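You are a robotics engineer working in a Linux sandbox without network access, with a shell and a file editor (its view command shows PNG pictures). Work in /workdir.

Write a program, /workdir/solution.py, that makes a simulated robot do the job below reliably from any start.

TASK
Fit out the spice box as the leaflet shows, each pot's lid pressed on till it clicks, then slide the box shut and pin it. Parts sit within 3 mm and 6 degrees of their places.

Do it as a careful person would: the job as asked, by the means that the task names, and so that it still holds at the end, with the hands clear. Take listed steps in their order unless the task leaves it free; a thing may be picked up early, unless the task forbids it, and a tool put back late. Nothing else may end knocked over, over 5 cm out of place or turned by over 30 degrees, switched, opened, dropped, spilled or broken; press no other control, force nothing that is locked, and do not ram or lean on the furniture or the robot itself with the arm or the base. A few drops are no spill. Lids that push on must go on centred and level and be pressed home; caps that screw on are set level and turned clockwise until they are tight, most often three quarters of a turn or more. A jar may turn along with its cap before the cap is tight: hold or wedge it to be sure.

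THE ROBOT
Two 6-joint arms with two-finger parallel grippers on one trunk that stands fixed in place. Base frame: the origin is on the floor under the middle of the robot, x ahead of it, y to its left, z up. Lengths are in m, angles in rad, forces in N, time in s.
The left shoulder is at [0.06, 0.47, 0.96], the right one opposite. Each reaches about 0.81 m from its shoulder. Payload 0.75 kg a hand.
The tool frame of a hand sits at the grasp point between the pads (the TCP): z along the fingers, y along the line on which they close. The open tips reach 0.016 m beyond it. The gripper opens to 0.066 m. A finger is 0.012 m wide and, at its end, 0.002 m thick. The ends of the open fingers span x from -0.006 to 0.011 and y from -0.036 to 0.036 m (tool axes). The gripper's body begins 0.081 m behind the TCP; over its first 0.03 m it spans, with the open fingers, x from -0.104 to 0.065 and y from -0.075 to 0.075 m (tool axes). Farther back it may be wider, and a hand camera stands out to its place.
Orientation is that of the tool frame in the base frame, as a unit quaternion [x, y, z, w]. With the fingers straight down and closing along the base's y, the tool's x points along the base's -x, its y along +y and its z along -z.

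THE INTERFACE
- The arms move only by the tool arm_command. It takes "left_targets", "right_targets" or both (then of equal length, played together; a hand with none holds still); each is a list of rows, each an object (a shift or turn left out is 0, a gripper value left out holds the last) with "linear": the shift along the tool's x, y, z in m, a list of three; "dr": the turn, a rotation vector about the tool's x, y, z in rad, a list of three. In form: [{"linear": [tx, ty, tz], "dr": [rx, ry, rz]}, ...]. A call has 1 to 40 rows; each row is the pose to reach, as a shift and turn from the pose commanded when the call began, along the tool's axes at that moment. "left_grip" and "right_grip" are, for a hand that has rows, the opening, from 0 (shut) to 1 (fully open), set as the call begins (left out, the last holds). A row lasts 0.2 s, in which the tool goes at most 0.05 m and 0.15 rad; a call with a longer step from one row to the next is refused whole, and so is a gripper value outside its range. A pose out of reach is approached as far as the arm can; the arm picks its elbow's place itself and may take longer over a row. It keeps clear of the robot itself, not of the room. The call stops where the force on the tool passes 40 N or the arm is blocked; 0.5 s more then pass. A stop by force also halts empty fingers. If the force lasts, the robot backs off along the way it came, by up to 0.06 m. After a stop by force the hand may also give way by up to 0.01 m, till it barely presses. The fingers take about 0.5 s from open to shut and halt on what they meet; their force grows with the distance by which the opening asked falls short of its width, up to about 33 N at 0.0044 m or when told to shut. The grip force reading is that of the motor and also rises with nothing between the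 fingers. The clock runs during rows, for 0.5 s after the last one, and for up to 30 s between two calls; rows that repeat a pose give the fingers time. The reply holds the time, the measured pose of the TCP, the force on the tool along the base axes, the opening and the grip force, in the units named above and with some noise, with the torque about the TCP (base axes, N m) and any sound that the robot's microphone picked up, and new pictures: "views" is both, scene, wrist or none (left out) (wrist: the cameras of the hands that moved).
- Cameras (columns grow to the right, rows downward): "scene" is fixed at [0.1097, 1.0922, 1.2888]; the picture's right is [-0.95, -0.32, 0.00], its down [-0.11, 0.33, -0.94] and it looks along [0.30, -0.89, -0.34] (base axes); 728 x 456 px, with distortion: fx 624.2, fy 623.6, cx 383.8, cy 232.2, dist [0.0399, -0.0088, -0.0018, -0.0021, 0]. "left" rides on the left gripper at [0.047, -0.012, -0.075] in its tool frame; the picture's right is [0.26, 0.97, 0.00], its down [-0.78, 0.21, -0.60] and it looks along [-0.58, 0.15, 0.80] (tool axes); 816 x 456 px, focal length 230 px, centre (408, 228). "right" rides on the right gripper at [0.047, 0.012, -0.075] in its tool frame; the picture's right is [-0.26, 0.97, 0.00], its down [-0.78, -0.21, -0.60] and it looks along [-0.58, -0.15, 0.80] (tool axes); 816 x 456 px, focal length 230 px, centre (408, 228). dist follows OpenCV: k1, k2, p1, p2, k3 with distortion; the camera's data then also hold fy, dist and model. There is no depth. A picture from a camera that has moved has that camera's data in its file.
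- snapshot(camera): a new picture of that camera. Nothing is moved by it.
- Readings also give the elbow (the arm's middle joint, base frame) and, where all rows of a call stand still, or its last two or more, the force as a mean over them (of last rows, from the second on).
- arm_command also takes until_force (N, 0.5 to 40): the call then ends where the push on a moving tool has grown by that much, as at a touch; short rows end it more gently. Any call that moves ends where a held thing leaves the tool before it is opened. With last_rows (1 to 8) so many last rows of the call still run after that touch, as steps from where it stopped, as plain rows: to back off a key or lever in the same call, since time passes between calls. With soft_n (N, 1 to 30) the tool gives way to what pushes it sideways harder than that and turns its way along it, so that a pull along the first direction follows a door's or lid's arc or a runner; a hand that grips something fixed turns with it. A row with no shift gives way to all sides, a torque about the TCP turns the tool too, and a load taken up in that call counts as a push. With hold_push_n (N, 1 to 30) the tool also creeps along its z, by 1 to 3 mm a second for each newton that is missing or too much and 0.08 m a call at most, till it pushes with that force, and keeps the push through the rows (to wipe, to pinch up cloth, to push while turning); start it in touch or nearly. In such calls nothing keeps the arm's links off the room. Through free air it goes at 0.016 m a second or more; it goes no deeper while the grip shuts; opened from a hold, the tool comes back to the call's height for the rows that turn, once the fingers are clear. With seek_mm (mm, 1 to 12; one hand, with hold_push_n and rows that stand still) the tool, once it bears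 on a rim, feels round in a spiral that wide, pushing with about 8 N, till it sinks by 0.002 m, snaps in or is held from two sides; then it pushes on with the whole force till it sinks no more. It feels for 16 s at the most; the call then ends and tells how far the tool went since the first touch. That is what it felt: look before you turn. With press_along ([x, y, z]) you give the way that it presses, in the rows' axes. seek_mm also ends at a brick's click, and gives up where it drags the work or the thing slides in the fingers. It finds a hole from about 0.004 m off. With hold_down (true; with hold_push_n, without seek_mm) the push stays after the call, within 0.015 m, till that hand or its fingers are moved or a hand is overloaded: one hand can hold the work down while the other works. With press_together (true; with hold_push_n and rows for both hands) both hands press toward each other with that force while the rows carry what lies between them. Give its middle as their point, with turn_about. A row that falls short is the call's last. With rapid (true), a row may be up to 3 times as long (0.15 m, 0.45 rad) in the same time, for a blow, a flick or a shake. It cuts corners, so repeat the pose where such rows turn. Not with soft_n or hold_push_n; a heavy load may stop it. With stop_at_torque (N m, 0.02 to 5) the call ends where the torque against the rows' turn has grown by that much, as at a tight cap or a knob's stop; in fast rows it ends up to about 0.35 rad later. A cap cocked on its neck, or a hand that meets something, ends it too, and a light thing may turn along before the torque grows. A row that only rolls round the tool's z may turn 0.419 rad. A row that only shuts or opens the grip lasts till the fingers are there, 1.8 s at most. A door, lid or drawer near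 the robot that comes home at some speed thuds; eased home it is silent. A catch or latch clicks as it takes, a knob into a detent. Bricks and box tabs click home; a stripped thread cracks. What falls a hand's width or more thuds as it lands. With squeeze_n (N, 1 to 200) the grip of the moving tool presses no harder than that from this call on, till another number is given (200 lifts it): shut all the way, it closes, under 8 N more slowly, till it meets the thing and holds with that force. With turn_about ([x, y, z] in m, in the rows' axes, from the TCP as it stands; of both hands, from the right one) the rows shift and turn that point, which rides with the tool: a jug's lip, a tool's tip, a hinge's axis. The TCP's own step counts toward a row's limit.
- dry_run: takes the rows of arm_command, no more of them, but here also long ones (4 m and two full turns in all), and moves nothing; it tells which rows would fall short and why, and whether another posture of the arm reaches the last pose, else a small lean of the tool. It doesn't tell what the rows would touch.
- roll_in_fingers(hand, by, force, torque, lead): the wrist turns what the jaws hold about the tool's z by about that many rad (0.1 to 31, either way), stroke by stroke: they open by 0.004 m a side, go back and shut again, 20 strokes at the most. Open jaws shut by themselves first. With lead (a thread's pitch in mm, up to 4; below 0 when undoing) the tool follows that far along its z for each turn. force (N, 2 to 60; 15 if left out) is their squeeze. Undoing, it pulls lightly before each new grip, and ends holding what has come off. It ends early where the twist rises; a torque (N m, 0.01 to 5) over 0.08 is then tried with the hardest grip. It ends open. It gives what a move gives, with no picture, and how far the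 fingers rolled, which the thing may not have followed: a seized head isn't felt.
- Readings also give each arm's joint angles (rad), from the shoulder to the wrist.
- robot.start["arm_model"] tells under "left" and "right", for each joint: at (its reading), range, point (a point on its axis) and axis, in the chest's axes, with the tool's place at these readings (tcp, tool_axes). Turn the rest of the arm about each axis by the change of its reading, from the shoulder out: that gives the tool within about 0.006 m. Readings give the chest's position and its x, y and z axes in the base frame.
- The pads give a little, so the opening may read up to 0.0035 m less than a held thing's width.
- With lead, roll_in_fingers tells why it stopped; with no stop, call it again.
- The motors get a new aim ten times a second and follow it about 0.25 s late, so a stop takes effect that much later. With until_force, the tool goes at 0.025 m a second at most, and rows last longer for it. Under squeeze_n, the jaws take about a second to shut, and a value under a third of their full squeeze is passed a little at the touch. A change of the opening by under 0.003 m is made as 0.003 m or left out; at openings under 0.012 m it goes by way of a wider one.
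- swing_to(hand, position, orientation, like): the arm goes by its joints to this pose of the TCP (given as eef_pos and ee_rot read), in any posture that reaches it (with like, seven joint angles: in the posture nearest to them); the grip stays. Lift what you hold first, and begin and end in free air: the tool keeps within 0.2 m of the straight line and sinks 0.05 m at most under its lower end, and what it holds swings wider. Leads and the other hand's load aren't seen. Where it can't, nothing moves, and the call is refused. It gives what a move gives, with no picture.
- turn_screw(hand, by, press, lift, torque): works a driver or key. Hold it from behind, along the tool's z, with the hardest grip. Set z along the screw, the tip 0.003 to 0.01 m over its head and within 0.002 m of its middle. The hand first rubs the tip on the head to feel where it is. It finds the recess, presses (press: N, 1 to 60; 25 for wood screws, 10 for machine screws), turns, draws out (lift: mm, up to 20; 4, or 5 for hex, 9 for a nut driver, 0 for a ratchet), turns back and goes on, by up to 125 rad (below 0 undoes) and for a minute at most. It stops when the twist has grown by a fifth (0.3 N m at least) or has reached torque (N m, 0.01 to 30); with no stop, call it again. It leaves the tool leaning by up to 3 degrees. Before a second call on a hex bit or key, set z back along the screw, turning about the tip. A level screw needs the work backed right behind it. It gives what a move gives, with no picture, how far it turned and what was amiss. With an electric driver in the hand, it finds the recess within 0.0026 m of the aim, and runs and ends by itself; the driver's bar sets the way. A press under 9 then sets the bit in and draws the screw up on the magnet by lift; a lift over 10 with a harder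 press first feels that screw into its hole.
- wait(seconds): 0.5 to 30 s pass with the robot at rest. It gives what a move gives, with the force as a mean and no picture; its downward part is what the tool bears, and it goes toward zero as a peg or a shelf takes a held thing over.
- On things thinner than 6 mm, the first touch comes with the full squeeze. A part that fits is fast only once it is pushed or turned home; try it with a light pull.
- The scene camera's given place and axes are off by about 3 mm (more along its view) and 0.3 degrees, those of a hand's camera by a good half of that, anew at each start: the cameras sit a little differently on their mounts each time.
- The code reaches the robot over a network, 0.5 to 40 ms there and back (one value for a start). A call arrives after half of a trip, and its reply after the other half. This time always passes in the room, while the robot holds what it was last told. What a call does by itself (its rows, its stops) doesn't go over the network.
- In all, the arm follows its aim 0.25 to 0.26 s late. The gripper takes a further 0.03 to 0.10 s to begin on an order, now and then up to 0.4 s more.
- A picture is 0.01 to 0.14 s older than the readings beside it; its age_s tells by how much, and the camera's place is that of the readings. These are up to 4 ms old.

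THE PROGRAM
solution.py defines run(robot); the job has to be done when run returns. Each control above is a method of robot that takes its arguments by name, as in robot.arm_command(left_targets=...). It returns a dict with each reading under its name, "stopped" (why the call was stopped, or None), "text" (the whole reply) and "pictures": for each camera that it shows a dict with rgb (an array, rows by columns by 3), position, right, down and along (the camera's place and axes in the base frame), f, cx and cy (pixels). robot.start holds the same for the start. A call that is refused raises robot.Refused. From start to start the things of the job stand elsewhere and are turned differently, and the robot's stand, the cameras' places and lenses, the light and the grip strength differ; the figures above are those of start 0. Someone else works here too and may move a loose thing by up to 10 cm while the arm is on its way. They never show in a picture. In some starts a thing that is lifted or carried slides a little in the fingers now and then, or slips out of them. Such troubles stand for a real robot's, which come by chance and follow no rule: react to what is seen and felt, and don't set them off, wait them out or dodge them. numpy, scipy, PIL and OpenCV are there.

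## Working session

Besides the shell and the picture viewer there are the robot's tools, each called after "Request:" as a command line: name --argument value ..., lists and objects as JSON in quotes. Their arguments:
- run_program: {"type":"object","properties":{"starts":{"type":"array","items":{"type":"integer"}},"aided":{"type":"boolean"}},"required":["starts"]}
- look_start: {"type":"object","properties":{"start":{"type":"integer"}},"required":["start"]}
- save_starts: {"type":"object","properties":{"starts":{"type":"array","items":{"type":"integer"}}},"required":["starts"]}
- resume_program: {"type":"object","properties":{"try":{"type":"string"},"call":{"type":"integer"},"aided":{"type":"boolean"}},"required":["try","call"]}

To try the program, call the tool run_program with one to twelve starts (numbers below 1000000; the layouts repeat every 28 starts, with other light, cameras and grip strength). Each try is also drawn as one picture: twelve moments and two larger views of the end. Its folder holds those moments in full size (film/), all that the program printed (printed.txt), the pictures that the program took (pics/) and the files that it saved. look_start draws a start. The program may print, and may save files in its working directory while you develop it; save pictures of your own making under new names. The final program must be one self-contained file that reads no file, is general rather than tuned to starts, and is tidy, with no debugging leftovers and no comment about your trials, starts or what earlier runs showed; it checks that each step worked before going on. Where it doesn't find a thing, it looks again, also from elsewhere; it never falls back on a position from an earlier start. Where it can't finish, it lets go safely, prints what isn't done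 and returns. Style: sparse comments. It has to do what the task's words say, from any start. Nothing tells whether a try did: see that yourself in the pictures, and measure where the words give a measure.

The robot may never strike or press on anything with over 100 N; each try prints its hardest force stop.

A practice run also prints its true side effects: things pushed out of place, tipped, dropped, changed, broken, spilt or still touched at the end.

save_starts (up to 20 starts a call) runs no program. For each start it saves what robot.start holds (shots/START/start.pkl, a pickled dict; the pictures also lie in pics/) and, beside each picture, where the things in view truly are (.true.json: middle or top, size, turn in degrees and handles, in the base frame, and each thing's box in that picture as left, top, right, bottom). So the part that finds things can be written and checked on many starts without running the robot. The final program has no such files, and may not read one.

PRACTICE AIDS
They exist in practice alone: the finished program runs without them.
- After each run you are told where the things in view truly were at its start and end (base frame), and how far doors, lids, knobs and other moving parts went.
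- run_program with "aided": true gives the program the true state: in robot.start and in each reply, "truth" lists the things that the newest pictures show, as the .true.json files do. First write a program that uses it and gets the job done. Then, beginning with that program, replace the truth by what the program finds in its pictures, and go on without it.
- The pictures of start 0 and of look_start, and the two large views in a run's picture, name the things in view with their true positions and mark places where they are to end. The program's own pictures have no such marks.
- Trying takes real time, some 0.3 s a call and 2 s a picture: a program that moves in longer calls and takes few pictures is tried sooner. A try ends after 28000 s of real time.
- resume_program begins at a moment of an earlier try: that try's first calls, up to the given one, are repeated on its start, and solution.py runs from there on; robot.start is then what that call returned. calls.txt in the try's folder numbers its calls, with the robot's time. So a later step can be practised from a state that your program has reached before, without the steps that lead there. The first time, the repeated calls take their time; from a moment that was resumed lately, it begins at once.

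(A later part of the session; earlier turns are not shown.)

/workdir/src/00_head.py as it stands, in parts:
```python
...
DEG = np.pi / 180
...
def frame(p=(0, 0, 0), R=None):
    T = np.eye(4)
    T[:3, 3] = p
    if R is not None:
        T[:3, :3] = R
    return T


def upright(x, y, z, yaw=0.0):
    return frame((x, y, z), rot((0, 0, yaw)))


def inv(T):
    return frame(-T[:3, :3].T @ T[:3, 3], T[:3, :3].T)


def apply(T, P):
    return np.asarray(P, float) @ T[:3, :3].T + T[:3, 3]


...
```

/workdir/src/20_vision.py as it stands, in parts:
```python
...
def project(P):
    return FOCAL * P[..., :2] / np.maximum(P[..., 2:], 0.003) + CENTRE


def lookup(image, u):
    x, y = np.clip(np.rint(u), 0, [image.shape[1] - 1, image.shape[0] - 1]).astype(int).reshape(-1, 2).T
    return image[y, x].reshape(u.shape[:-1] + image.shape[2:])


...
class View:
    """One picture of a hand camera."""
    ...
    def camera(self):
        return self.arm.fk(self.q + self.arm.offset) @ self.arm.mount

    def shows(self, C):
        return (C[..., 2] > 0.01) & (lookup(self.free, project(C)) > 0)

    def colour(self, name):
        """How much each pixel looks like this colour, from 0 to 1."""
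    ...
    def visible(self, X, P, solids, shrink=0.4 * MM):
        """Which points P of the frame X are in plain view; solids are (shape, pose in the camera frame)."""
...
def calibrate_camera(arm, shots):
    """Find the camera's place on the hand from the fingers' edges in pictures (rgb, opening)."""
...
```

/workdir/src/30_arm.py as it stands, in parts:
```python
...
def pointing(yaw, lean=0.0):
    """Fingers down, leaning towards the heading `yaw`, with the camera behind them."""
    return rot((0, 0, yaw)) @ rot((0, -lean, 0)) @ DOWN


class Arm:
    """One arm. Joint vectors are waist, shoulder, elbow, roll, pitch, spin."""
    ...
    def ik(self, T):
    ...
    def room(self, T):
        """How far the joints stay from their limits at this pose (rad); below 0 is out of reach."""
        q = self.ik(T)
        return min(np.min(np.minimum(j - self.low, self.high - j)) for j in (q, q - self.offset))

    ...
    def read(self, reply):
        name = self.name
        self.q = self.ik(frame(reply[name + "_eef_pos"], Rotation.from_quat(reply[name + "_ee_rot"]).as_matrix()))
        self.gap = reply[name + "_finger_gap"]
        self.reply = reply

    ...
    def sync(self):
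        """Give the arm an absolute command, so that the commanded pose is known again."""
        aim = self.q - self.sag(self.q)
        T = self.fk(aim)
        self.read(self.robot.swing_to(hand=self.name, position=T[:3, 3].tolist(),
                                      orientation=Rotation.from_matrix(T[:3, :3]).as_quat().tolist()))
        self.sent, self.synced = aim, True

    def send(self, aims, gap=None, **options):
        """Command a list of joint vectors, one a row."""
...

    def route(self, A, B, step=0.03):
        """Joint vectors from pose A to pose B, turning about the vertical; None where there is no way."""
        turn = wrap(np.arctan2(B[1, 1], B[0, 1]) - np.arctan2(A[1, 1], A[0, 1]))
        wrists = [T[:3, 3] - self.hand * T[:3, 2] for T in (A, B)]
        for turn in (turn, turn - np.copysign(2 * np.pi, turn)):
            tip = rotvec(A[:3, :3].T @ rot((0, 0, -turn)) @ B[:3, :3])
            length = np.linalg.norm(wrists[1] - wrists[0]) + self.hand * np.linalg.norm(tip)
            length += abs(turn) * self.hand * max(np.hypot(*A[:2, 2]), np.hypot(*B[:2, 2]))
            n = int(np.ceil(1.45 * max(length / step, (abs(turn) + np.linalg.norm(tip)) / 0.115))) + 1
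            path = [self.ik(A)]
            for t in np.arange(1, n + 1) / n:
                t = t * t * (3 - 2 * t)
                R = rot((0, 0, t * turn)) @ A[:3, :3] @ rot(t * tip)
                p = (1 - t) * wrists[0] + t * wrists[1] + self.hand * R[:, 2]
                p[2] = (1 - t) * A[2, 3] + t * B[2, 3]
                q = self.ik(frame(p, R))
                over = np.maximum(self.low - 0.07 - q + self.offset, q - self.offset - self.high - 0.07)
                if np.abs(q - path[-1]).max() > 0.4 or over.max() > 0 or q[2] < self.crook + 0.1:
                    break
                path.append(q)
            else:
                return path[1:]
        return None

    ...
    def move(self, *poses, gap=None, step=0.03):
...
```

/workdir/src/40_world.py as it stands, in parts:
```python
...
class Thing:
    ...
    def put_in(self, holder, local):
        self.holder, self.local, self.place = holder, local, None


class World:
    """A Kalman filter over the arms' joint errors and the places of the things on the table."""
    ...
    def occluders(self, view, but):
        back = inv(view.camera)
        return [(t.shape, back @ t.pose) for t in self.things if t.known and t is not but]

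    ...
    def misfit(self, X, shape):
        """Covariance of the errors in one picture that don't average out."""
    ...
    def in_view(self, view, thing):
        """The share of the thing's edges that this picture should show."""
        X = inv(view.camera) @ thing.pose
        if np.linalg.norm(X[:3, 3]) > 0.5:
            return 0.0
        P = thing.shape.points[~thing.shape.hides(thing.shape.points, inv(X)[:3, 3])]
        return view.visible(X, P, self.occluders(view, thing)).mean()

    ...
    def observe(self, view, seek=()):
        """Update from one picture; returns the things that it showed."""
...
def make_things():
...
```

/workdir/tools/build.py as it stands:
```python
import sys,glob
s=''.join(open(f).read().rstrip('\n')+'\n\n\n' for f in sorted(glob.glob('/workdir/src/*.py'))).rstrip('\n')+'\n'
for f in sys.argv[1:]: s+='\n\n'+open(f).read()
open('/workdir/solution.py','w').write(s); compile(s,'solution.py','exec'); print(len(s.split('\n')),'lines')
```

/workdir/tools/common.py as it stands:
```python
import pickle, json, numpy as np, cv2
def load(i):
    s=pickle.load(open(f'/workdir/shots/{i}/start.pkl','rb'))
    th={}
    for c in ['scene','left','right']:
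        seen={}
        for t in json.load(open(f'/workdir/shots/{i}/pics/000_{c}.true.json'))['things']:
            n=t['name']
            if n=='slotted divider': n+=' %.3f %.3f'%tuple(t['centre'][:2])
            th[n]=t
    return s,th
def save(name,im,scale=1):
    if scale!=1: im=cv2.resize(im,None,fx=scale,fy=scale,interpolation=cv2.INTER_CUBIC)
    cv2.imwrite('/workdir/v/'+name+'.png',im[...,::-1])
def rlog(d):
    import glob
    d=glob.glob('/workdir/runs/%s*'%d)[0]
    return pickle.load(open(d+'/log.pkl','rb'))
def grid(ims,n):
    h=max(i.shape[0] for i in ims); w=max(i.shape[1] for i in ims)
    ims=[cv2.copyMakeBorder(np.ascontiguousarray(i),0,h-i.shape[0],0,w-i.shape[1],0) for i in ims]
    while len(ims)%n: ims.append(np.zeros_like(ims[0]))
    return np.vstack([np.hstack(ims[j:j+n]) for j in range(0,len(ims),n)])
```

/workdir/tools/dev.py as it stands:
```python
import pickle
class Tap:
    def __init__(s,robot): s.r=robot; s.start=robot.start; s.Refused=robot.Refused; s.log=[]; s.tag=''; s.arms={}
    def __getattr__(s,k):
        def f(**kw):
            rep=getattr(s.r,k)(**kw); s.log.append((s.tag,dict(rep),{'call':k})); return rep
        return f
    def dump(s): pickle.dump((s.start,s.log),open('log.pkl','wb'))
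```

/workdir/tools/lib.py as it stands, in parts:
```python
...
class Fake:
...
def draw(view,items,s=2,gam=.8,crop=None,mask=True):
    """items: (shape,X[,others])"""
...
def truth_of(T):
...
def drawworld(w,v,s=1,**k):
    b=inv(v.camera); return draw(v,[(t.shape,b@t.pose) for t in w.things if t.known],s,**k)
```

```bash
cd /workdir && cat > t.py <<'E'
exec(open('tools/lib.py').read())
st,_=load(0); A={h:Arm(Fake(st),h) for h in('left','right')}
xs,ys=np.arange(.28,.82,.005),np.arange(-.62,.54,.005)
G=np.stack(np.meshgrid(xs,ys,.755,indexing='ij'),-1)[:,:,0]
def cover(a,T,gap):
    a.q=a.ik(T); a.gap=gap; v=View(a,np.zeros((456,816,3),'u1')); C=apply(inv(v.camera),G); d=G-v.camera[:3,3]
    ok=v.shows(C)&(np.hypot(d[...,0],d[...,1])<1.15*-d[...,2])
    return cv2.erode(ok.astype('u1'),cv2.getStructuringElement(2,(11,11)),borderValue=1)
ims=[]
for gap in (.066,0):
  for lean in (-.3,0,.3):
    T=frame((.42,-.1,.95),pointing(0,lean)); ims.append(np.dstack([cover(A['right'],T,gap)*200+30]*3)[::-1,::-1])
pos=[]
for i in range(28):
    _,th=load(i); pos+=[t['centre'] for n,t in th.items() if 'pot' in n or 'pin' in n]
pos=np.array(pos)
for gap in (0,):
  for P in ([(.36,.12,0),(.42,.12,.3),(.54,.16,.35),(.54,.42,.3),(.42,.42,.2),(.32,.38,0)],[(.34,.1,0),(.5,.14,.3),(.54,.4,.3),(.34,.38,0)]):
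    n=0
    for h,s in(('right',-1),('left',1)):
        for x,y,l in P:
            T=frame((x,s*y,.95),pointing(0,l)); print(round(A[h].room(T),2),end=' '); n=n+cover(A[h],T,gap)
    im=np.dstack([np.minimum(n,4)*60]*3).astype('u1')
    for p in pos: im[int((p[0]-.28)/.005),int((p[1]+.62)/.005)]=(255,0,0)
    ims.append(im[::-1,::-1])
save('a',grid(ims,3),2)
E
python3 t.py
```

```text
0.74 0.73 0.53 0.66 0.67 0.84 0.73 0.73 0.53 0.66 0.68 0.84 0.73 0.57 0.67 0.87 0.72 0.57 0.67 0.88 
```

View /workdir/v/a.png

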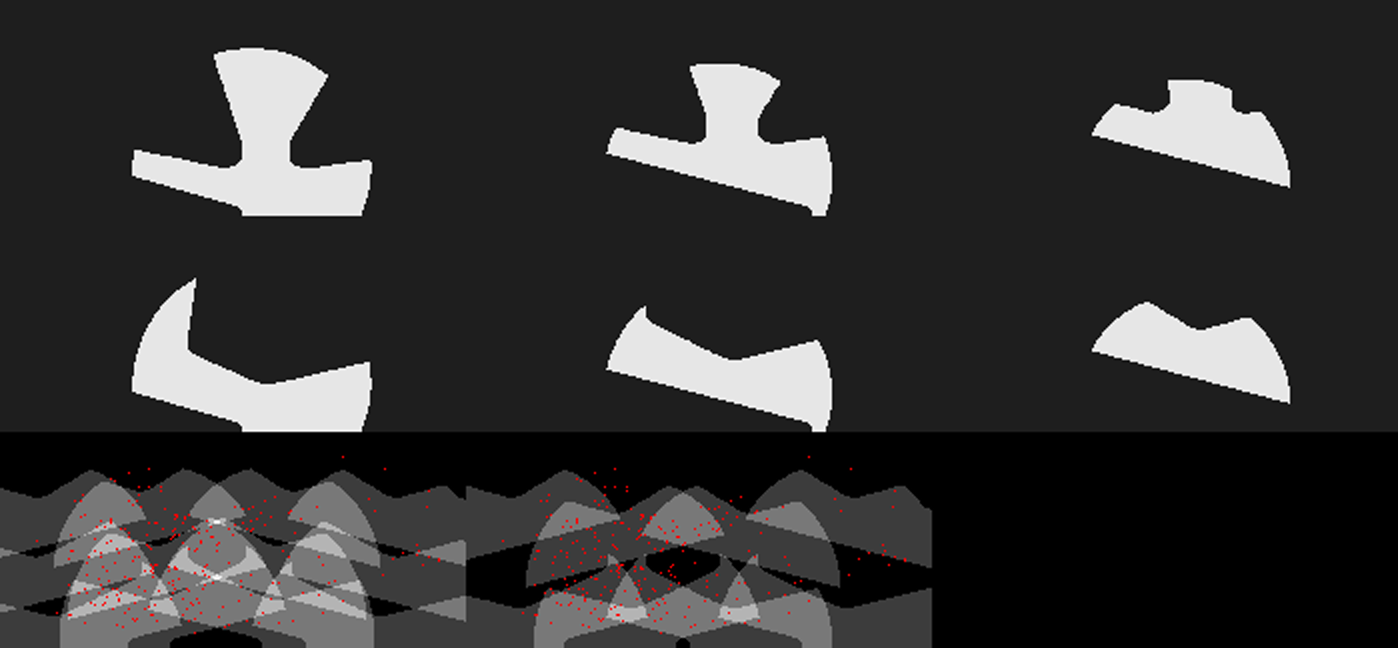

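```bash
cd /workdir && df -h . | tail -1 && python3 - <<'E'
s=open('src/30_arm.py').read()
s=s.replace('''    def route(self''','''    def look(self, gap=None):
        self.send([self.sent] * (1 if gap is None else 5), gap, views="wrist")
        return View(self, self.reply["pictures"][self.name]["rgb"])

    def route(self''')
open('src/30_arm.py','w').write(s)
E
cat > exp.py <<'E'
def run(robot):
  r=Tap(robot)
  try:
    A={h:Arm(r,h) for h in('left','right')}
    for a in A.values(): a.sync()
    P={'left':frame((.22,.5,1.0),pointing(0)),'right':frame((.22,-.5,1.0),pointing(0))}
    A['left'].move(P['left'])
    for h,s in(('right',-1),('left',1)):
        a=A[h]; r.tag=''; gaps=[.066,.001]
        for x,y,l in [(.35,.1,0),(.42,.1,.25),(.54,.15,.4),(.56,.42,.4),(.43,.42,.25),(.33,.38,0)]:
            a.move(frame((x,s*y,.97),pointing(0,l))); r.tag='survey'; a.look(); gaps=gaps[::-1]; a.look(gaps[0]); r.tag=''
        a.move(P[h])
  finally:
    r.dump()
E
python3 tools/build.py tools/dev.py exp.py
```

```text
/dev/vda        252G  2.0G   80G   3% /
829 lines
```

Request:
run_program --starts '[29,30,33,34,35,38,39,40]' --aided true

```text
start 29: the program ran to its end; ended at 73 s after 41 calls; force stops 0; side effects: none; picture: runs/008_start29/film.png
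truly, at the start (base frame, m): spice box middle [0.523, -0.093, 0.774], turned -85.0 degrees; slotted divider middle [0.585, -0.35, 0.765], turned -90.0 degrees; slotted divider middle [0.625, -0.35, 0.765], turned -90.0 degrees; red spice pot middle [0.427, 0.037, 0.756], turned -171.0 degrees; yellow spice pot middle [0.581, 0.284, 0.756], turned -166.0 degrees; green spice pot middle [0.486, 0.159, 0.756], turned 117.0 degrees; blue spice pot middle [0.397, -0.052, 0.756], turned -159.0 degrees; sliding lid middle [0.45, -0.335, 0.749], turned 168.0 degrees; locking pin middle [0.535, -0.498, 0.747], turned 152.0 degrees; red pot lid middle [0.451, 0.295, 0.751], turned 88.0 degrees; yellow pot lid middle [0.569, 0.049, 0.751], turned -138.0 degrees; green pot lid middle [0.673, 0.142, 0.751], turned -99.0 degrees; blue pot lid middle [0.592, 0.154, 0.751], turned -175.0 degrees
truly, at the end (base frame, m): spice box middle [0.523, -0.093, 0.774], turned -85.0 degrees; slotted divider middle [0.585, -0.35, 0.765], turned -90.0 degrees; slotted divider middle [0.625, -0.35, 0.765], turned -90.0 degrees; red spice pot middle [0.427, 0.037, 0.756], turned -171.0 degrees; yellow spice pot middle [0.581, 0.284, 0.756], turned -166.0 degrees; green spice pot middle [0.486, 0.159, 0.756], turned 117.0 degrees; blue spice pot middle [0.397, -0.052, 0.756], turned -159.0 degrees; sliding lid middle [0.45, -0.335, 0.749], turned 168.0 degrees; locking pin middle [0.535, -0.498, 0.747], turned 152.0 degrees; red pot lid middle [0.451, 0.295, 0.751], turned 88.0 degrees; yellow pot lid middle [0.569, 0.049, 0.751], turned -138.0 degrees; green pot lid middle [0.673, 0.142, 0.751], turned -99.0 degrees; blue pot lid middle [0.592, 0.154, 0.751], turned -175.0 degrees

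start 30: the program ran to its end; ended at 75 s after 41 calls; force stops 0; side effects: none; picture: runs/008_start30/film.png
truly, at the start (base frame, m): spice box middle [0.458, -0.243, 0.774], turned -88.0 degrees; slotted divider middle [0.585, -0.3, 0.765], turned -90.0 degrees; slotted divider middle [0.625, -0.3, 0.765], turned -90.0 degrees; red spice pot middle [0.447, -0.059, 0.756], turned 107.0 degrees; yellow spice pot middle [0.481, 0.109, 0.756], turned -74.0 degrees; green spice pot middle [0.537, 0.002, 0.756], turned 176.0 degrees; blue spice pot middle [0.4, 0.053, 0.756], turned 136.0 degrees; sliding lid middle [0.481, -0.443, 0.749], turned 84.0 degrees; locking pin middle [0.619, -0.178, 0.747], turned 140.0 degrees; red pot lid middle [0.57, 0.222, 0.751], turned 155.0 degrees; yellow pot lid middle [0.429, 0.264, 0.751], turned -41.0 degrees; green pot lid middle [0.699, 0.26, 0.751], turned -56.0 degrees; blue pot lid middle [0.553, 0.309, 0.751], turned 88.0 degrees
truly, at the end (base frame, m): spice box middle [0.458, -0.243, 0.774], turned -88.0 degrees; slotted divider middle [0.585, -0.3, 0.765], turned -90.0 degrees; slotted divider middle [0.625, -0.3, 0.765], turned -90.0 degrees; red spice pot middle [0.447, -0.059, 0.756], turned 107.0 degrees; yellow spice pot middle [0.481, 0.109, 0.756], turned -74.0 degrees; green spice pot middle [0.537, 0.002, 0.756], turned 176.0 degrees; blue spice pot middle [0.4, 0.053, 0.756], turned 136.0 degrees; sliding lid middle [0.481, -0.443, 0.749], turned 84.0 degrees; locking pin middle [0.619, -0.178, 0.747], turned 140.0 degrees; yellow pot lid middle [0.429, 0.264, 0.751], turned -41.0 degrees; green pot lid middle [0.699, 0.26, 0.751], turned -56.0 degrees; blue pot lid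 middle [0.553, 0.309, 0.751], turned 88.0 degrees

start 33: the program ran to its end; ended at 72 s after 41 calls; force stops 0; side effects: none; picture: runs/008_start33/film.png
truly, at the start (base frame, m): spice box middle [0.532, -0.164, 0.774], turned 162.0 degrees; slotted divider middle [0.535, -0.35, 0.765], turned -90.0 degrees; slotted divider middle [0.575, -0.35, 0.765], turned -90.0 degrees; red spice pot middle [0.35, 0.205, 0.756], turned -107.0 degrees; yellow spice pot middle [0.429, 0.079, 0.756], turned 12.0 degrees; green spice pot middle [0.565, 0.178, 0.756], turned 101.0 degrees; blue spice pot middle [0.356, -0.001, 0.756], turned 108.0 degrees; sliding lid middle [0.4, -0.44, 0.749], turned 97.0 degrees; locking pin middle [0.502, -0.554, 0.747], turned 83.0 degrees; red pot lid middle [0.439, 0.292, 0.751], turned -153.0 degrees; yellow pot lid middle [0.559, 0.017, 0.751], turned 114.0 degrees; green pot lid middle [0.369, -0.115, 0.751], turned 114.0 degrees; blue pot lid middle [0.48, 0.16, 0.751], turned 8.0 degrees
truly, at the end (base frame, m): spice box middle [0.532, -0.164, 0.774], turned 162.0 degrees; slotted divider middle [0.535, -0.35, 0.765], turned -90.0 degrees; slotted divider middle [0.575, -0.35, 0.765], turned -90.0 degrees; red spice pot middle [0.35, 0.205, 0.756], turned -107.0 degrees; yellow spice pot middle [0.429, 0.079, 0.756], turned 12.0 degrees; green spice pot middle [0.565, 0.178, 0.756], turned 101.0 degrees; blue spice pot middle [0.356, -0.001, 0.756], turned 108.0 degrees; sliding lid middle [0.4, -0.44, 0.749], turned 97.0 degrees; locking pin middle [0.502, -0.554, 0.747], turned 83.0 degrees; red pot lid middle [0.439, 0.292, 0.751], turned -153.0 degrees; green pot lid middle [0.369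, -0.115, 0.751], turned 114.0 degrees; blue pot lid middle [0.48, 0.16, 0.751], turned 8.0 degrees

start 34: the program ran to its end; ended at 72 s after 41 calls; force stops 0; side effects: none; picture: runs/008_start34/film.png
truly, at the start (base frame, m): spice box middle [0.482, -0.167, 0.774], turned 52.0 degrees; slotted divider middle [0.585, -0.35, 0.765], turned -90.0 degrees; slotted divider middle [0.625, -0.35, 0.765], turned -90.0 degrees; red spice pot middle [0.54, -0.005, 0.756], turned -87.0 degrees; yellow spice pot middle [0.447, 0.114, 0.756], turned -81.0 degrees; green spice pot middle [0.418, 0.328, 0.756], turned -109.0 degrees; blue spice pot middle [0.458, 0.23, 0.756], turned 151.0 degrees; sliding lid middle [0.451, -0.38, 0.749], turned 94.0 degrees; locking pin middle [0.634, -0.52, 0.747], turned -117.0 degrees; red pot lid middle [0.506, 0.324, 0.751], turned -15.0 degrees; yellow pot lid middle [0.612, 0.1, 0.751], turned 173.0 degrees; green pot lid middle [0.634, -0.041, 0.751], turned 132.0 degrees; blue pot lid middle [0.647, 0.223, 0.751], turned -29.0 degrees
truly, at the end (base frame, m): spice box middle [0.482, -0.167, 0.774], turned 52.0 degrees; slotted divider middle [0.585, -0.35, 0.765], turned -90.0 degrees; slotted divider middle [0.625, -0.35, 0.765], turned -90.0 degrees; red spice pot middle [0.54, -0.005, 0.756], turned -87.0 degrees; yellow spice pot middle [0.447, 0.114, 0.756], turned -81.0 degrees; green spice pot middle [0.418, 0.328, 0.756], turned -109.0 degrees; blue spice pot middle [0.458, 0.23, 0.756], turned 151.0 degrees; sliding lid middle [0.451, -0.38, 0.749], turned 94.0 degrees; locking pin middle [0.634, -0.52, 0.747], turned -117.0 degrees; red pot lid middle [0.506, 0.324, 0.751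], turned -15.0 degrees; yellow pot lid middle [0.612, 0.1, 0.751], turned 173.0 degrees; green pot lid middle [0.634, -0.041, 0.751], turned 132.0 degrees; blue pot lid middle [0.647, 0.223, 0.751], turned -29.0 degrees

start 35: the program ran to its end; ended at 72 s after 41 calls; force stops 0; side effects: none; picture: runs/008_start35/film.png
truly, at the start (base frame, m): spice box middle [0.399, -0.178, 0.774], turned 178.0 degrees; slotted divider middle [0.535, -0.35, 0.765], turned -90.0 degrees; slotted divider middle [0.575, -0.35, 0.765], turned -90.0 degrees; red spice pot middle [0.493, -0.027, 0.756], turned -109.0 degrees; yellow spice pot middle [0.397, 0.246, 0.756], turned 19.0 degrees; green spice pot middle [0.585, 0.016, 0.756], turned -133.0 degrees; blue spice pot middle [0.339, -0.027, 0.756], turned 149.0 degrees; sliding lid middle [0.431, -0.481, 0.749], turned 87.0 degrees; locking pin middle [0.522, -0.163, 0.747], turned -4.0 degrees; red pot lid middle [0.593, 0.157, 0.751], turned -105.0 degrees; yellow pot lid middle [0.58, -0.088, 0.751], turned -108.0 degrees; green pot lid middle [0.387, 0.062, 0.751], turned -64.0 degrees; blue pot lid middle [0.529, 0.252, 0.751], turned -64.0 degrees
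truly, at the end (base frame, m): spice box middle [0.399, -0.178, 0.774], turned 178.0 degrees; slotted divider middle [0.535, -0.35, 0.765], turned -90.0 degrees; slotted divider middle [0.575, -0.35, 0.765], turned -90.0 degrees; red spice pot middle [0.493, -0.027, 0.756], turned -109.0 degrees; yellow spice pot middle [0.397, 0.246, 0.756], turned 19.0 degrees; green spice pot middle [0.585, 0.016, 0.756], turned -133.0 degrees; blue spice pot middle [0.339, -0.027, 0.756], turned 149.0 degrees; sliding lid middle [0.431, -0.481, 0.749], turned 87.0 degrees; locking pin middle [0.522, -0.163, 0.747], turned -4.0 degrees; red pot lid middle [0.593, 0.157, 0.751], turned -105.0 degrees; yellow pot lid middle [0.58, -0.088, 0.751], turned -108.0 degrees; green pot lid middle [0.387, 0.062, 0.751], turned -64.0 degrees; blue pot lid middle [0.529, 0.252, 0.751], turned -64.0 degrees

start 38: the program ran to its end; ended at 73 s after 41 calls; force stops 0; side effects: none; picture: runs/008_start38/film.png
truly, at the start (base frame, m): spice box middle [0.434, -0.096, 0.774], turned -112.0 degrees; slotted divider middle [0.535, -0.3, 0.765], turned -90.0 degrees; slotted divider middle [0.575, -0.3, 0.765], turned -90.0 degrees; red spice pot middle [0.58, -0.09, 0.756], turned -97.0 degrees; yellow spice pot middle [0.61, 0.104, 0.756], turned 177.0 degrees; green spice pot middle [0.611, 0.334, 0.756], turned 35.0 degrees; blue spice pot middle [0.393, 0.065, 0.756], turned 29.0 degrees; sliding lid middle [0.421, -0.318, 0.749], turned 104.0 degrees; locking pin middle [0.512, -0.498, 0.747], turned 36.0 degrees; red pot lid middle [0.352, 0.213, 0.751], turned -18.0 degrees; yellow pot lid middle [0.479, 0.103, 0.751], turned 47.0 degrees; green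 pot lid middle [0.362, 0.373, 0.751], turned 91.0 degrees; blue pot lid middle [0.576, 0.241, 0.751], turned 45.0 degrees
truly, at the end (base frame, m): spice box middle [0.434, -0.096, 0.774], turned -112.0 degrees; slotted divider middle [0.535, -0.3, 0.765], turned -90.0 degrees; slotted divider middle [0.575, -0.3, 0.765], turned -90.0 degrees; red spice pot middle [0.58, -0.09, 0.756], turned -97.0 degrees; yellow spice pot middle [0.61, 0.104, 0.756], turned 177.0 degrees; green spice pot middle [0.611, 0.334, 0.756], turned 35.0 degrees; blue spice pot middle [0.393, 0.065, 0.756], turned 29.0 degrees; sliding lid middle [0.421, -0.318, 0.749], turned 104.0 degrees; locking pin middle [0.512, -0.498, 0.747], turned 36.0 degrees; red pot lid middle [0.352, 0.213, 0.751], turned -18.0 degrees; yellow pot lid middle [0.479, 0.103, 0.751], turned 47.0 degrees; green pot lid middle [0.362, 0.373, 0.751], turned 91.0 degrees; blue pot lid middle [0.576, 0.241, 0.751], turned 45.0 degrees

start 39: the program ran to its end; ended at 72 s after 41 calls; force stops 0; side effects: none; picture: runs/008_start39/film.png
truly, at the start (base frame, m): spice box middle [0.556, -0.144, 0.774], turned 32.0 degrees; slotted divider middle [0.585, -0.35, 0.765], turned -90.0 degrees; slotted divider middle [0.625, -0.35, 0.765], turned -90.0 degrees; red spice pot middle [0.489, 0.026, 0.756], turned -144.0 degrees; yellow spice pot middle [0.454, 0.216, 0.756], turned 6.0 degrees; green spice pot middle [0.541, 0.279, 0.756], turned -69.0 degrees; blue spice pot middle [0.444, 0.123, 0.756], turned 44.0 degrees; sliding lid middle [0.462, -0.422, 0.749], turned 136.0 degrees; locking pin middle [0.444, -0.278, 0.747], turned 81.0 degrees; red pot lid middle [0.419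, 0.299, 0.751], turned -88.0 degrees; yellow pot lid middle [0.58, 0.106, 0.751], turned 34.0 degrees; blue pot lid middle [0.379, 0.224, 0.751], turned 15.0 degrees
truly, at the end (base frame, m): spice box middle [0.556, -0.144, 0.774], turned 32.0 degrees; slotted divider middle [0.585, -0.35, 0.765], turned -90.0 degrees; slotted divider middle [0.625, -0.35, 0.765], turned -90.0 degrees; red spice pot middle [0.489, 0.026, 0.756], turned -144.0 degrees; yellow spice pot middle [0.454, 0.216, 0.756], turned 6.0 degrees; green spice pot middle [0.541, 0.279, 0.756], turned -69.0 degrees; blue spice pot middle [0.444, 0.123, 0.756], turned 44.0 degrees; sliding lid middle [0.462, -0.422, 0.749], turned 136.0 degrees; locking pin middle [0.444, -0.278, 0.747], turned 81.0 degrees; red pot lid middle [0.419, 0.299, 0.751], turned -88.0 degrees; yellow pot lid middle [0.58, 0.106, 0.751], turned 34.0 degrees; blue pot lid middle [0.379, 0.224, 0.751], turned 15.0 degrees

start 40: the program ran to its end; ended at 74 s after 41 calls; force stops 0; side effects: none; picture: runs/008_start40/film.png
truly, at the start (base frame, m): spice box middle [0.463, -0.236, 0.774], turned 105.0 degrees; slotted divider middle [0.585, -0.35, 0.765], turned -90.0 degrees; slotted divider middle [0.625, -0.35, 0.765], turned -90.0 degrees; red spice pot middle [0.61, -0.133, 0.756], turned -130.0 degrees; yellow spice pot middle [0.452, 0.096, 0.756], turned -169.0 degrees; green spice pot middle [0.632, 0.191, 0.756], turned 106.0 degrees; blue spice pot middle [0.555, 0.011, 0.756], turned -46.0 degrees; sliding lid middle [0.463, -0.445, 0.749], turned -119.0 degrees; locking pin middle [0.652, -0.376, 0.747], turned 20.0 degrees; red pot lid middle [0.411, -0.084,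 0.751], turned -8.0 degrees; yellow pot lid middle [0.518, 0.247, 0.751], turned -91.0 degrees; green pot lid middle [0.464, 0.325, 0.751], turned 129.0 degrees; blue pot lid middle [0.381, 0.175, 0.751], turned 33.0 degrees
truly, at the end (base frame, m): spice box middle [0.463, -0.236, 0.774], turned 105.0 degrees; slotted divider middle [0.585, -0.35, 0.765], turned -90.0 degrees; slotted divider middle [0.625, -0.35, 0.765], turned -90.0 degrees; red spice pot middle [0.61, -0.133, 0.756], turned -130.0 degrees; yellow spice pot middle [0.452, 0.096, 0.756], turned -169.0 degrees; green spice pot middle [0.632, 0.191, 0.756], turned 106.0 degrees; blue spice pot middle [0.555, 0.011, 0.756], turned -46.0 degrees; sliding lid middle [0.463, -0.445, 0.749], turned -119.0 degrees; locking pin middle [0.652, -0.376, 0.747], turned 20.0 degrees; red pot lid middle [0.411, -0.084, 0.751], turned -8.0 degrees; green pot lid middle [0.464, 0.325, 0.751], turned 129.0 degrees; blue pot lid middle [0.381, 0.175, 0.751], turned 33.0 degrees
```

```bash
cd /workdir && cat >> tools/lib.py <<'E'
def survey_data(run):
    st,L=rlog(run); A={h:Arm(Fake(st),h) for h in('left','right')}; T=list(st['truth'])
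    S=[(list(r['pictures'])[0],r) for tag,r,c in L if tag=='survey']
    for h,r in S: T+=r['truth']
    for h,a in A.items(): calibrate_camera(a,[(st['pictures'][h]['rgb'],.0661)])
    return st,A,S,truth_of(T[::-1]),T
def truth_world(A,tr,T,i):
    w=World(list(A.values()),make_things()); th={t.name:t for t in w.things}
    for t in w.things:
        if t.name in tr and t.name!='rack':
            c=tr[t.name]; w.lay(t,(*c['centre'][:2],(c['yaw']+(90 if t.name=='pin' else 0))*DEG),.003 if t.name=='pin' else .0005,.008)
    xs=sorted({tuple(t['centre'][:2]) for t in T if 'divider' in t['name']})
    w.lay(th['rack'],(*np.mean(xs,0),0),.0005,.002)
    th['lower divider'].put_in(th['rack'],upright(-.02,0,.006,np.pi/2)); th['upper divider'].put_in(th['rack'],upright(.02,0,.006,np.pi/2))
    return w,th
RUNS=sorted(d.split('/')[-1] for d in glob.glob('/workdir/runs/00[78]_*'))
E
sed -i "s#glob.glob('/workdir/runs/%s\*'%d)\[0\]#sorted(glob.glob('/workdir/runs/%s*'%d))[0]#" tools/common.py
cat > t.py <<'E'
exec(open('tools/lib.py').read())
ST={}; OFF={}; Q={}
for run in RUNS:
    st,A,S,tr,T=survey_data(run); w,th=truth_world(A,tr,T,0)
    w.convincing=lambda v,t,m,least=.5: m.quality>.5
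    V=[]
    for h,r in S: A[h].read(r); V.append(View(A[h],r['pictures'][h]['rgb']))
    for v in V: w.observe(v)
    o1={h:a.offset.copy() for h,a in A.items()}; ims=[]; offs=[]
    for v in V:
        w.observe(v); v.cache={}; v.colour('red'); offs.append(v.arm.offset.copy())
        for t in w.things:
            if t.known and w.in_view(v,t)>.6:
                X=inv(v.camera)@t.pose; oc=w.occluders(v,t); m=v.fit(t.shape,X,w.misfit(X,t.shape),oc)
                Q.setdefault(t.name,[]).append(m.quality)
                if m.quality<.4: continue
                for col,P in t.shape.skin.items():
                    ok=v.visible(m.X,P,oc+([(t.shape,m.X)] if col!='brass' else []))
                    ST.setdefault((col,t.name if col!='rim' else ''),[]).append(lookup(v.cache['tone'],project(apply(m.X,P[ok]))).reshape(-1,3))
        ims.append(drawworld(w,v))
    print(run,[np.round(a.offset*1000) for a in A.values()],[a.table_tone for a in A.values()])
    OFF[run]=(offs,{h:a.mount for h,a in A.items()}); save('s'+run,grid(ims[::2][:12],2))
pickle.dump((OFF,ST),open('v/off.pkl','wb'))
for k,v in ST.items():
    v=np.vstack(v); print(k,len(v),'med',np.median(v,0),'5%',np.percentile(v,5,0),'95%',np.percentile(v,95,0))
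for k,v in Q.items(): print(k,len(v),np.percentile(v,[0,5,25,50,95]))
E
time python3 t.py
```

```text
007_start14 [array([  2.,   2.,  -7., -10.,   5., -60.]), array([ -2., -13.,  16.,  18., -32.,   0.])] [array([ 0.01, -0.13,  4.95], dtype=float32), array([ 0.02, -0.16,  5.08], dtype=float32)]
007_start19 [array([-9.,  6., -9., 14., -1., 32.]), array([-13.,   6., -11.,  28.,  20.,  -5.])] [array([ 0.06, -0.19,  5.32], dtype=float32), array([ 0.07, -0.19,  5.34], dtype=float32)]
007_start20 [array([ 11.,  -5.,   2., -31.,  -3.,  40.]), array([-12.,   3.,  -7.,  28.,  13., -49.])] [array([ 0.15, -0.25,  5.14], dtype=float32), array([ 0.12, -0.21,  5.12], dtype=float32)]
007_start3 [array([ 10.,   2., -11., -26.,  28.,   2.]), array([ 15.,  14., -17., -48.,  28.,  28.])] [array([ 0.09, -0.19,  5.12], dtype=float32), array([ 0.1 , -0.2 ,  5.05], dtype=float32)]
008_start29 [array([  0.,   2.,  -8.,  -3.,  12., -64.]), array([-31.,   8., -12.,  62.,  29., -28.])] [array([ 0.07, -0.21,  5.37], dtype=float32), array([ 0.09, -0.21,  5.28], dtype=float32)]
008_start30 [array([  3.,  -1.,  -3., -15.,   2., -74.]), array([-18.,  -1.,   2.,  33.,   3., -32.])] [array([ 0.07, -0.18,  5.3 ], dtype=float32), array([ 0.06, -0.19,  5.15], dtype=float32)]
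008_start33 [array([-9., -2., -0., 13., -7., -6.]), array([-20.,  -6.,   4.,  46.,  -1.,  16.])] [array([ 0.06, -0.14,  5.25], dtype=float32), array([ 0.07, -0.17,  5.37], dtype=float32)]
008_start34 [array([ 27., -40.,  45., -81., -58.,   0.]), array([ -1., -11.,  12.,  12., -27.,  49.])] [array([ 0.11, -0.23,  5.29], dtype=float32), array([ 0.13, -0.22,  5.24], dtype=float32)]
008_start35 [array([ -23.,   -2.,   73.,   38., -110., -113.]), array([ -9.,   8., -11.,  10.,  16.,  35.])] [array([ 0.04, -0.19,  5.35], dtype=float32), array([ 0.03, -0.19,  5.34], dtype=float32)]
008_start38 [array([ -8.,  -4.,   1.,  10., -15.,  15.]), array([  6.,  -5.,   4., -13., -13.,  50.])] [array([ 0.07, -0.16,  5.24], dtype=float32), array([ 0.13, -0.21,  5.28], dtype=float32)]
008_start39 [array([-14.,  11., -15.,  45.,  18., -42.]), array([ -2.,  19., -24., -13.,  38.,  54.])] [array([ 0.12, -0.21,  5.11], dtype=float32), array([ 0.11, -0.23,  5.42], dtype=float32)]
008_start40 [array([-18.,   4.,  -7.,  42.,  -3., -17.]), array([-19.,   6., -14.,  38.,  22.,  -3.])] [array([ 0.12, -0.16,  5.1 ], dtype=float32), array([ 0.11, -0.18,  5.14], dtype=float32)]
('walnut', 'box') 670 med [ 0.4  -0.24 -0.15] 5% [ 0.35 -0.3  -0.45] 95% [ 0.44 -0.18 -0.02]
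('red', 'red pot') 444 med [ 0.71 -0.12 -0.32] 5% [ 0.14 -0.22 -0.63] 95% [ 1.05 -0.04 -0.1 ]
('rim', '') 1777 med [ 0.03 -0.13  0.21] 5% [-0.05 -0.21  0.04] 95% [ 0.11 -0.04  0.35]
('blue', 'blue pot') 409 med [-0.11  0.43 -0.6 ] 5% [-0.39  0.02 -0.92] 95% [ 0.04  0.69 -0.22]
('brass', 'pin') 294 med [ 0.07 -0.2  -0.15] 5% [ 0.01 -1.11 -0.56] 95% [ 0.25 -0.04  0.15]
('oak', 'rack') 413 med [ 0.16 -0.13 -0.22] 5% [ 0.13 -0.16 -0.42] 95% [ 0.19 -0.09 -0.09]
('yellow', 'yellow pot lid') 798 med [ 0.12 -0.9   0.28] 5% [-0.02 -1.27  0.14] 95% [ 0.18 -0.57  0.39]
('green', 'green pot') 501 med [-0.45 -0.41 -0.61] 5% [-0.72 -0.48 -0.91] 95% [-0.03 -0.09 -0.22]
('maple', 'lower divider') 300 med [-0.   -0.11  0.26] 5% [-0.1  -0.18  0.11] 95% [0.09 0.03 0.42]
('maple', 'upper divider') 270 med [ 0.   -0.1   0.29] 5% [-0.07 -0.15  0.11] 95% [ 0.07 -0.03  0.42]
('maple', 'sliding lid') 262 med [ 0.02 -0.15  0.26] 5% [-0.1  -0.22  0.07] 95% [0.11 0.14 0.37]
('walnut', 'sliding lid') 260 med [ 0.36 -0.18 -0.17] 5% [ 0.32 -0.28 -0.37] 95% [ 0.42 -0.13  0.18]
('green', 'green pot lid') 690 med [-0.75 -0.4  -0.19] 5% [-0.93 -0.47 -0.38] 95% [-0.5  -0.24 -0.08]
('blue', 'blue pot lid') 908 med [-0.46  0.69 -0.02] 5% [-0.61  0.58 -0.24] 95% [-0.28  0.76  0.09]
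('yellow', 'yellow pot') 481 med [ 0.2  -0.86 -0.1 ] 5% [ 0.08 -1.39 -0.33] 95% [ 0.24 -0.18  0.06]
('red', 'red pot lid') 705 med [0.97 0.02 0.16] 5% [ 0.6  -0.05 -0.05] 95% [1.21 0.08 0.27]
box 61 [0.79 0.81 0.86 0.89 0.93]
red pot 63 [0.12 0.62 0.77 0.81 0.9 ]
blue pot 55 [0.2  0.68 0.8  0.83 0.89]
pin 53 [0.15 0.26 0.44 0.51 0.59]
rack 50 [0.73 0.82 0.89 0.93 0.97]
yellow pot lid 69 [0.07 0.62 0.7  0.75 0.84]
green pot 65 [0.21 0.58 0.75 0.79 0.87]
lower divider 50 [0.55 0.66 0.77 0.84 0.95]
upper divider 45 [0.55 0.73 0.79 0.84 0.94]
sliding lid 49 [0.58 0.65 0.8  0.83 0.9 ]
green pot lid 61 [0.08 0.13 0.72 0.8  0.87]
blue pot lid 81 [0.11 0.35 0.73 0.81 0.86]
yellow pot 66 [0.14 0.29 0.68 0.78 0.87]
red pot lid 63 [0.11 0.16 0.74 0.8  0.87]
real	0m58.322s
user	1m29.328s
sys	0m0.383s
```

```bash
cd /workdir && cat > t.py <<'E'
exec(open('tools/lib.py').read())
OFF,ST=pickle.load(open('v/off.pkl','rb')); ims=[]
for run in RUNS:
    st,A,S,tr,T=survey_data(run); w,th=truth_world(A,tr,T,0); best=None
    for (h,r),o in zip(S,OFF[run][0]):
        A[h].read(r); A[h].offset=o; v=View(A[h],r['pictures'][h]['rgb']); X=inv(v.camera)@th['pin'].pose
        if h=='right' and w.in_view(v,th['pin'])>.9 and (best is None or np.linalg.norm(X[:3,3])<best[0]): best=(np.linalg.norm(X[:3,3]),draw(v,[(th['pin'].shape,X)],6,crop=(project(apply(X,(0,0,.025))),400,330)))
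    if best: ims.append(best[1]); print(run,tr['pin']['yaw'])
save('a',grid(ims,4))
E
python3 t.py
```

```text
007_start14 -9.0
007_start19 -74.0
007_start20 79.0
007_start3 84.0
008_start29 152.0
008_start30 140.0
008_start33 83.0
008_start34 -117.0
008_start35 -4.0
008_start38 36.0
008_start39 81.0
```

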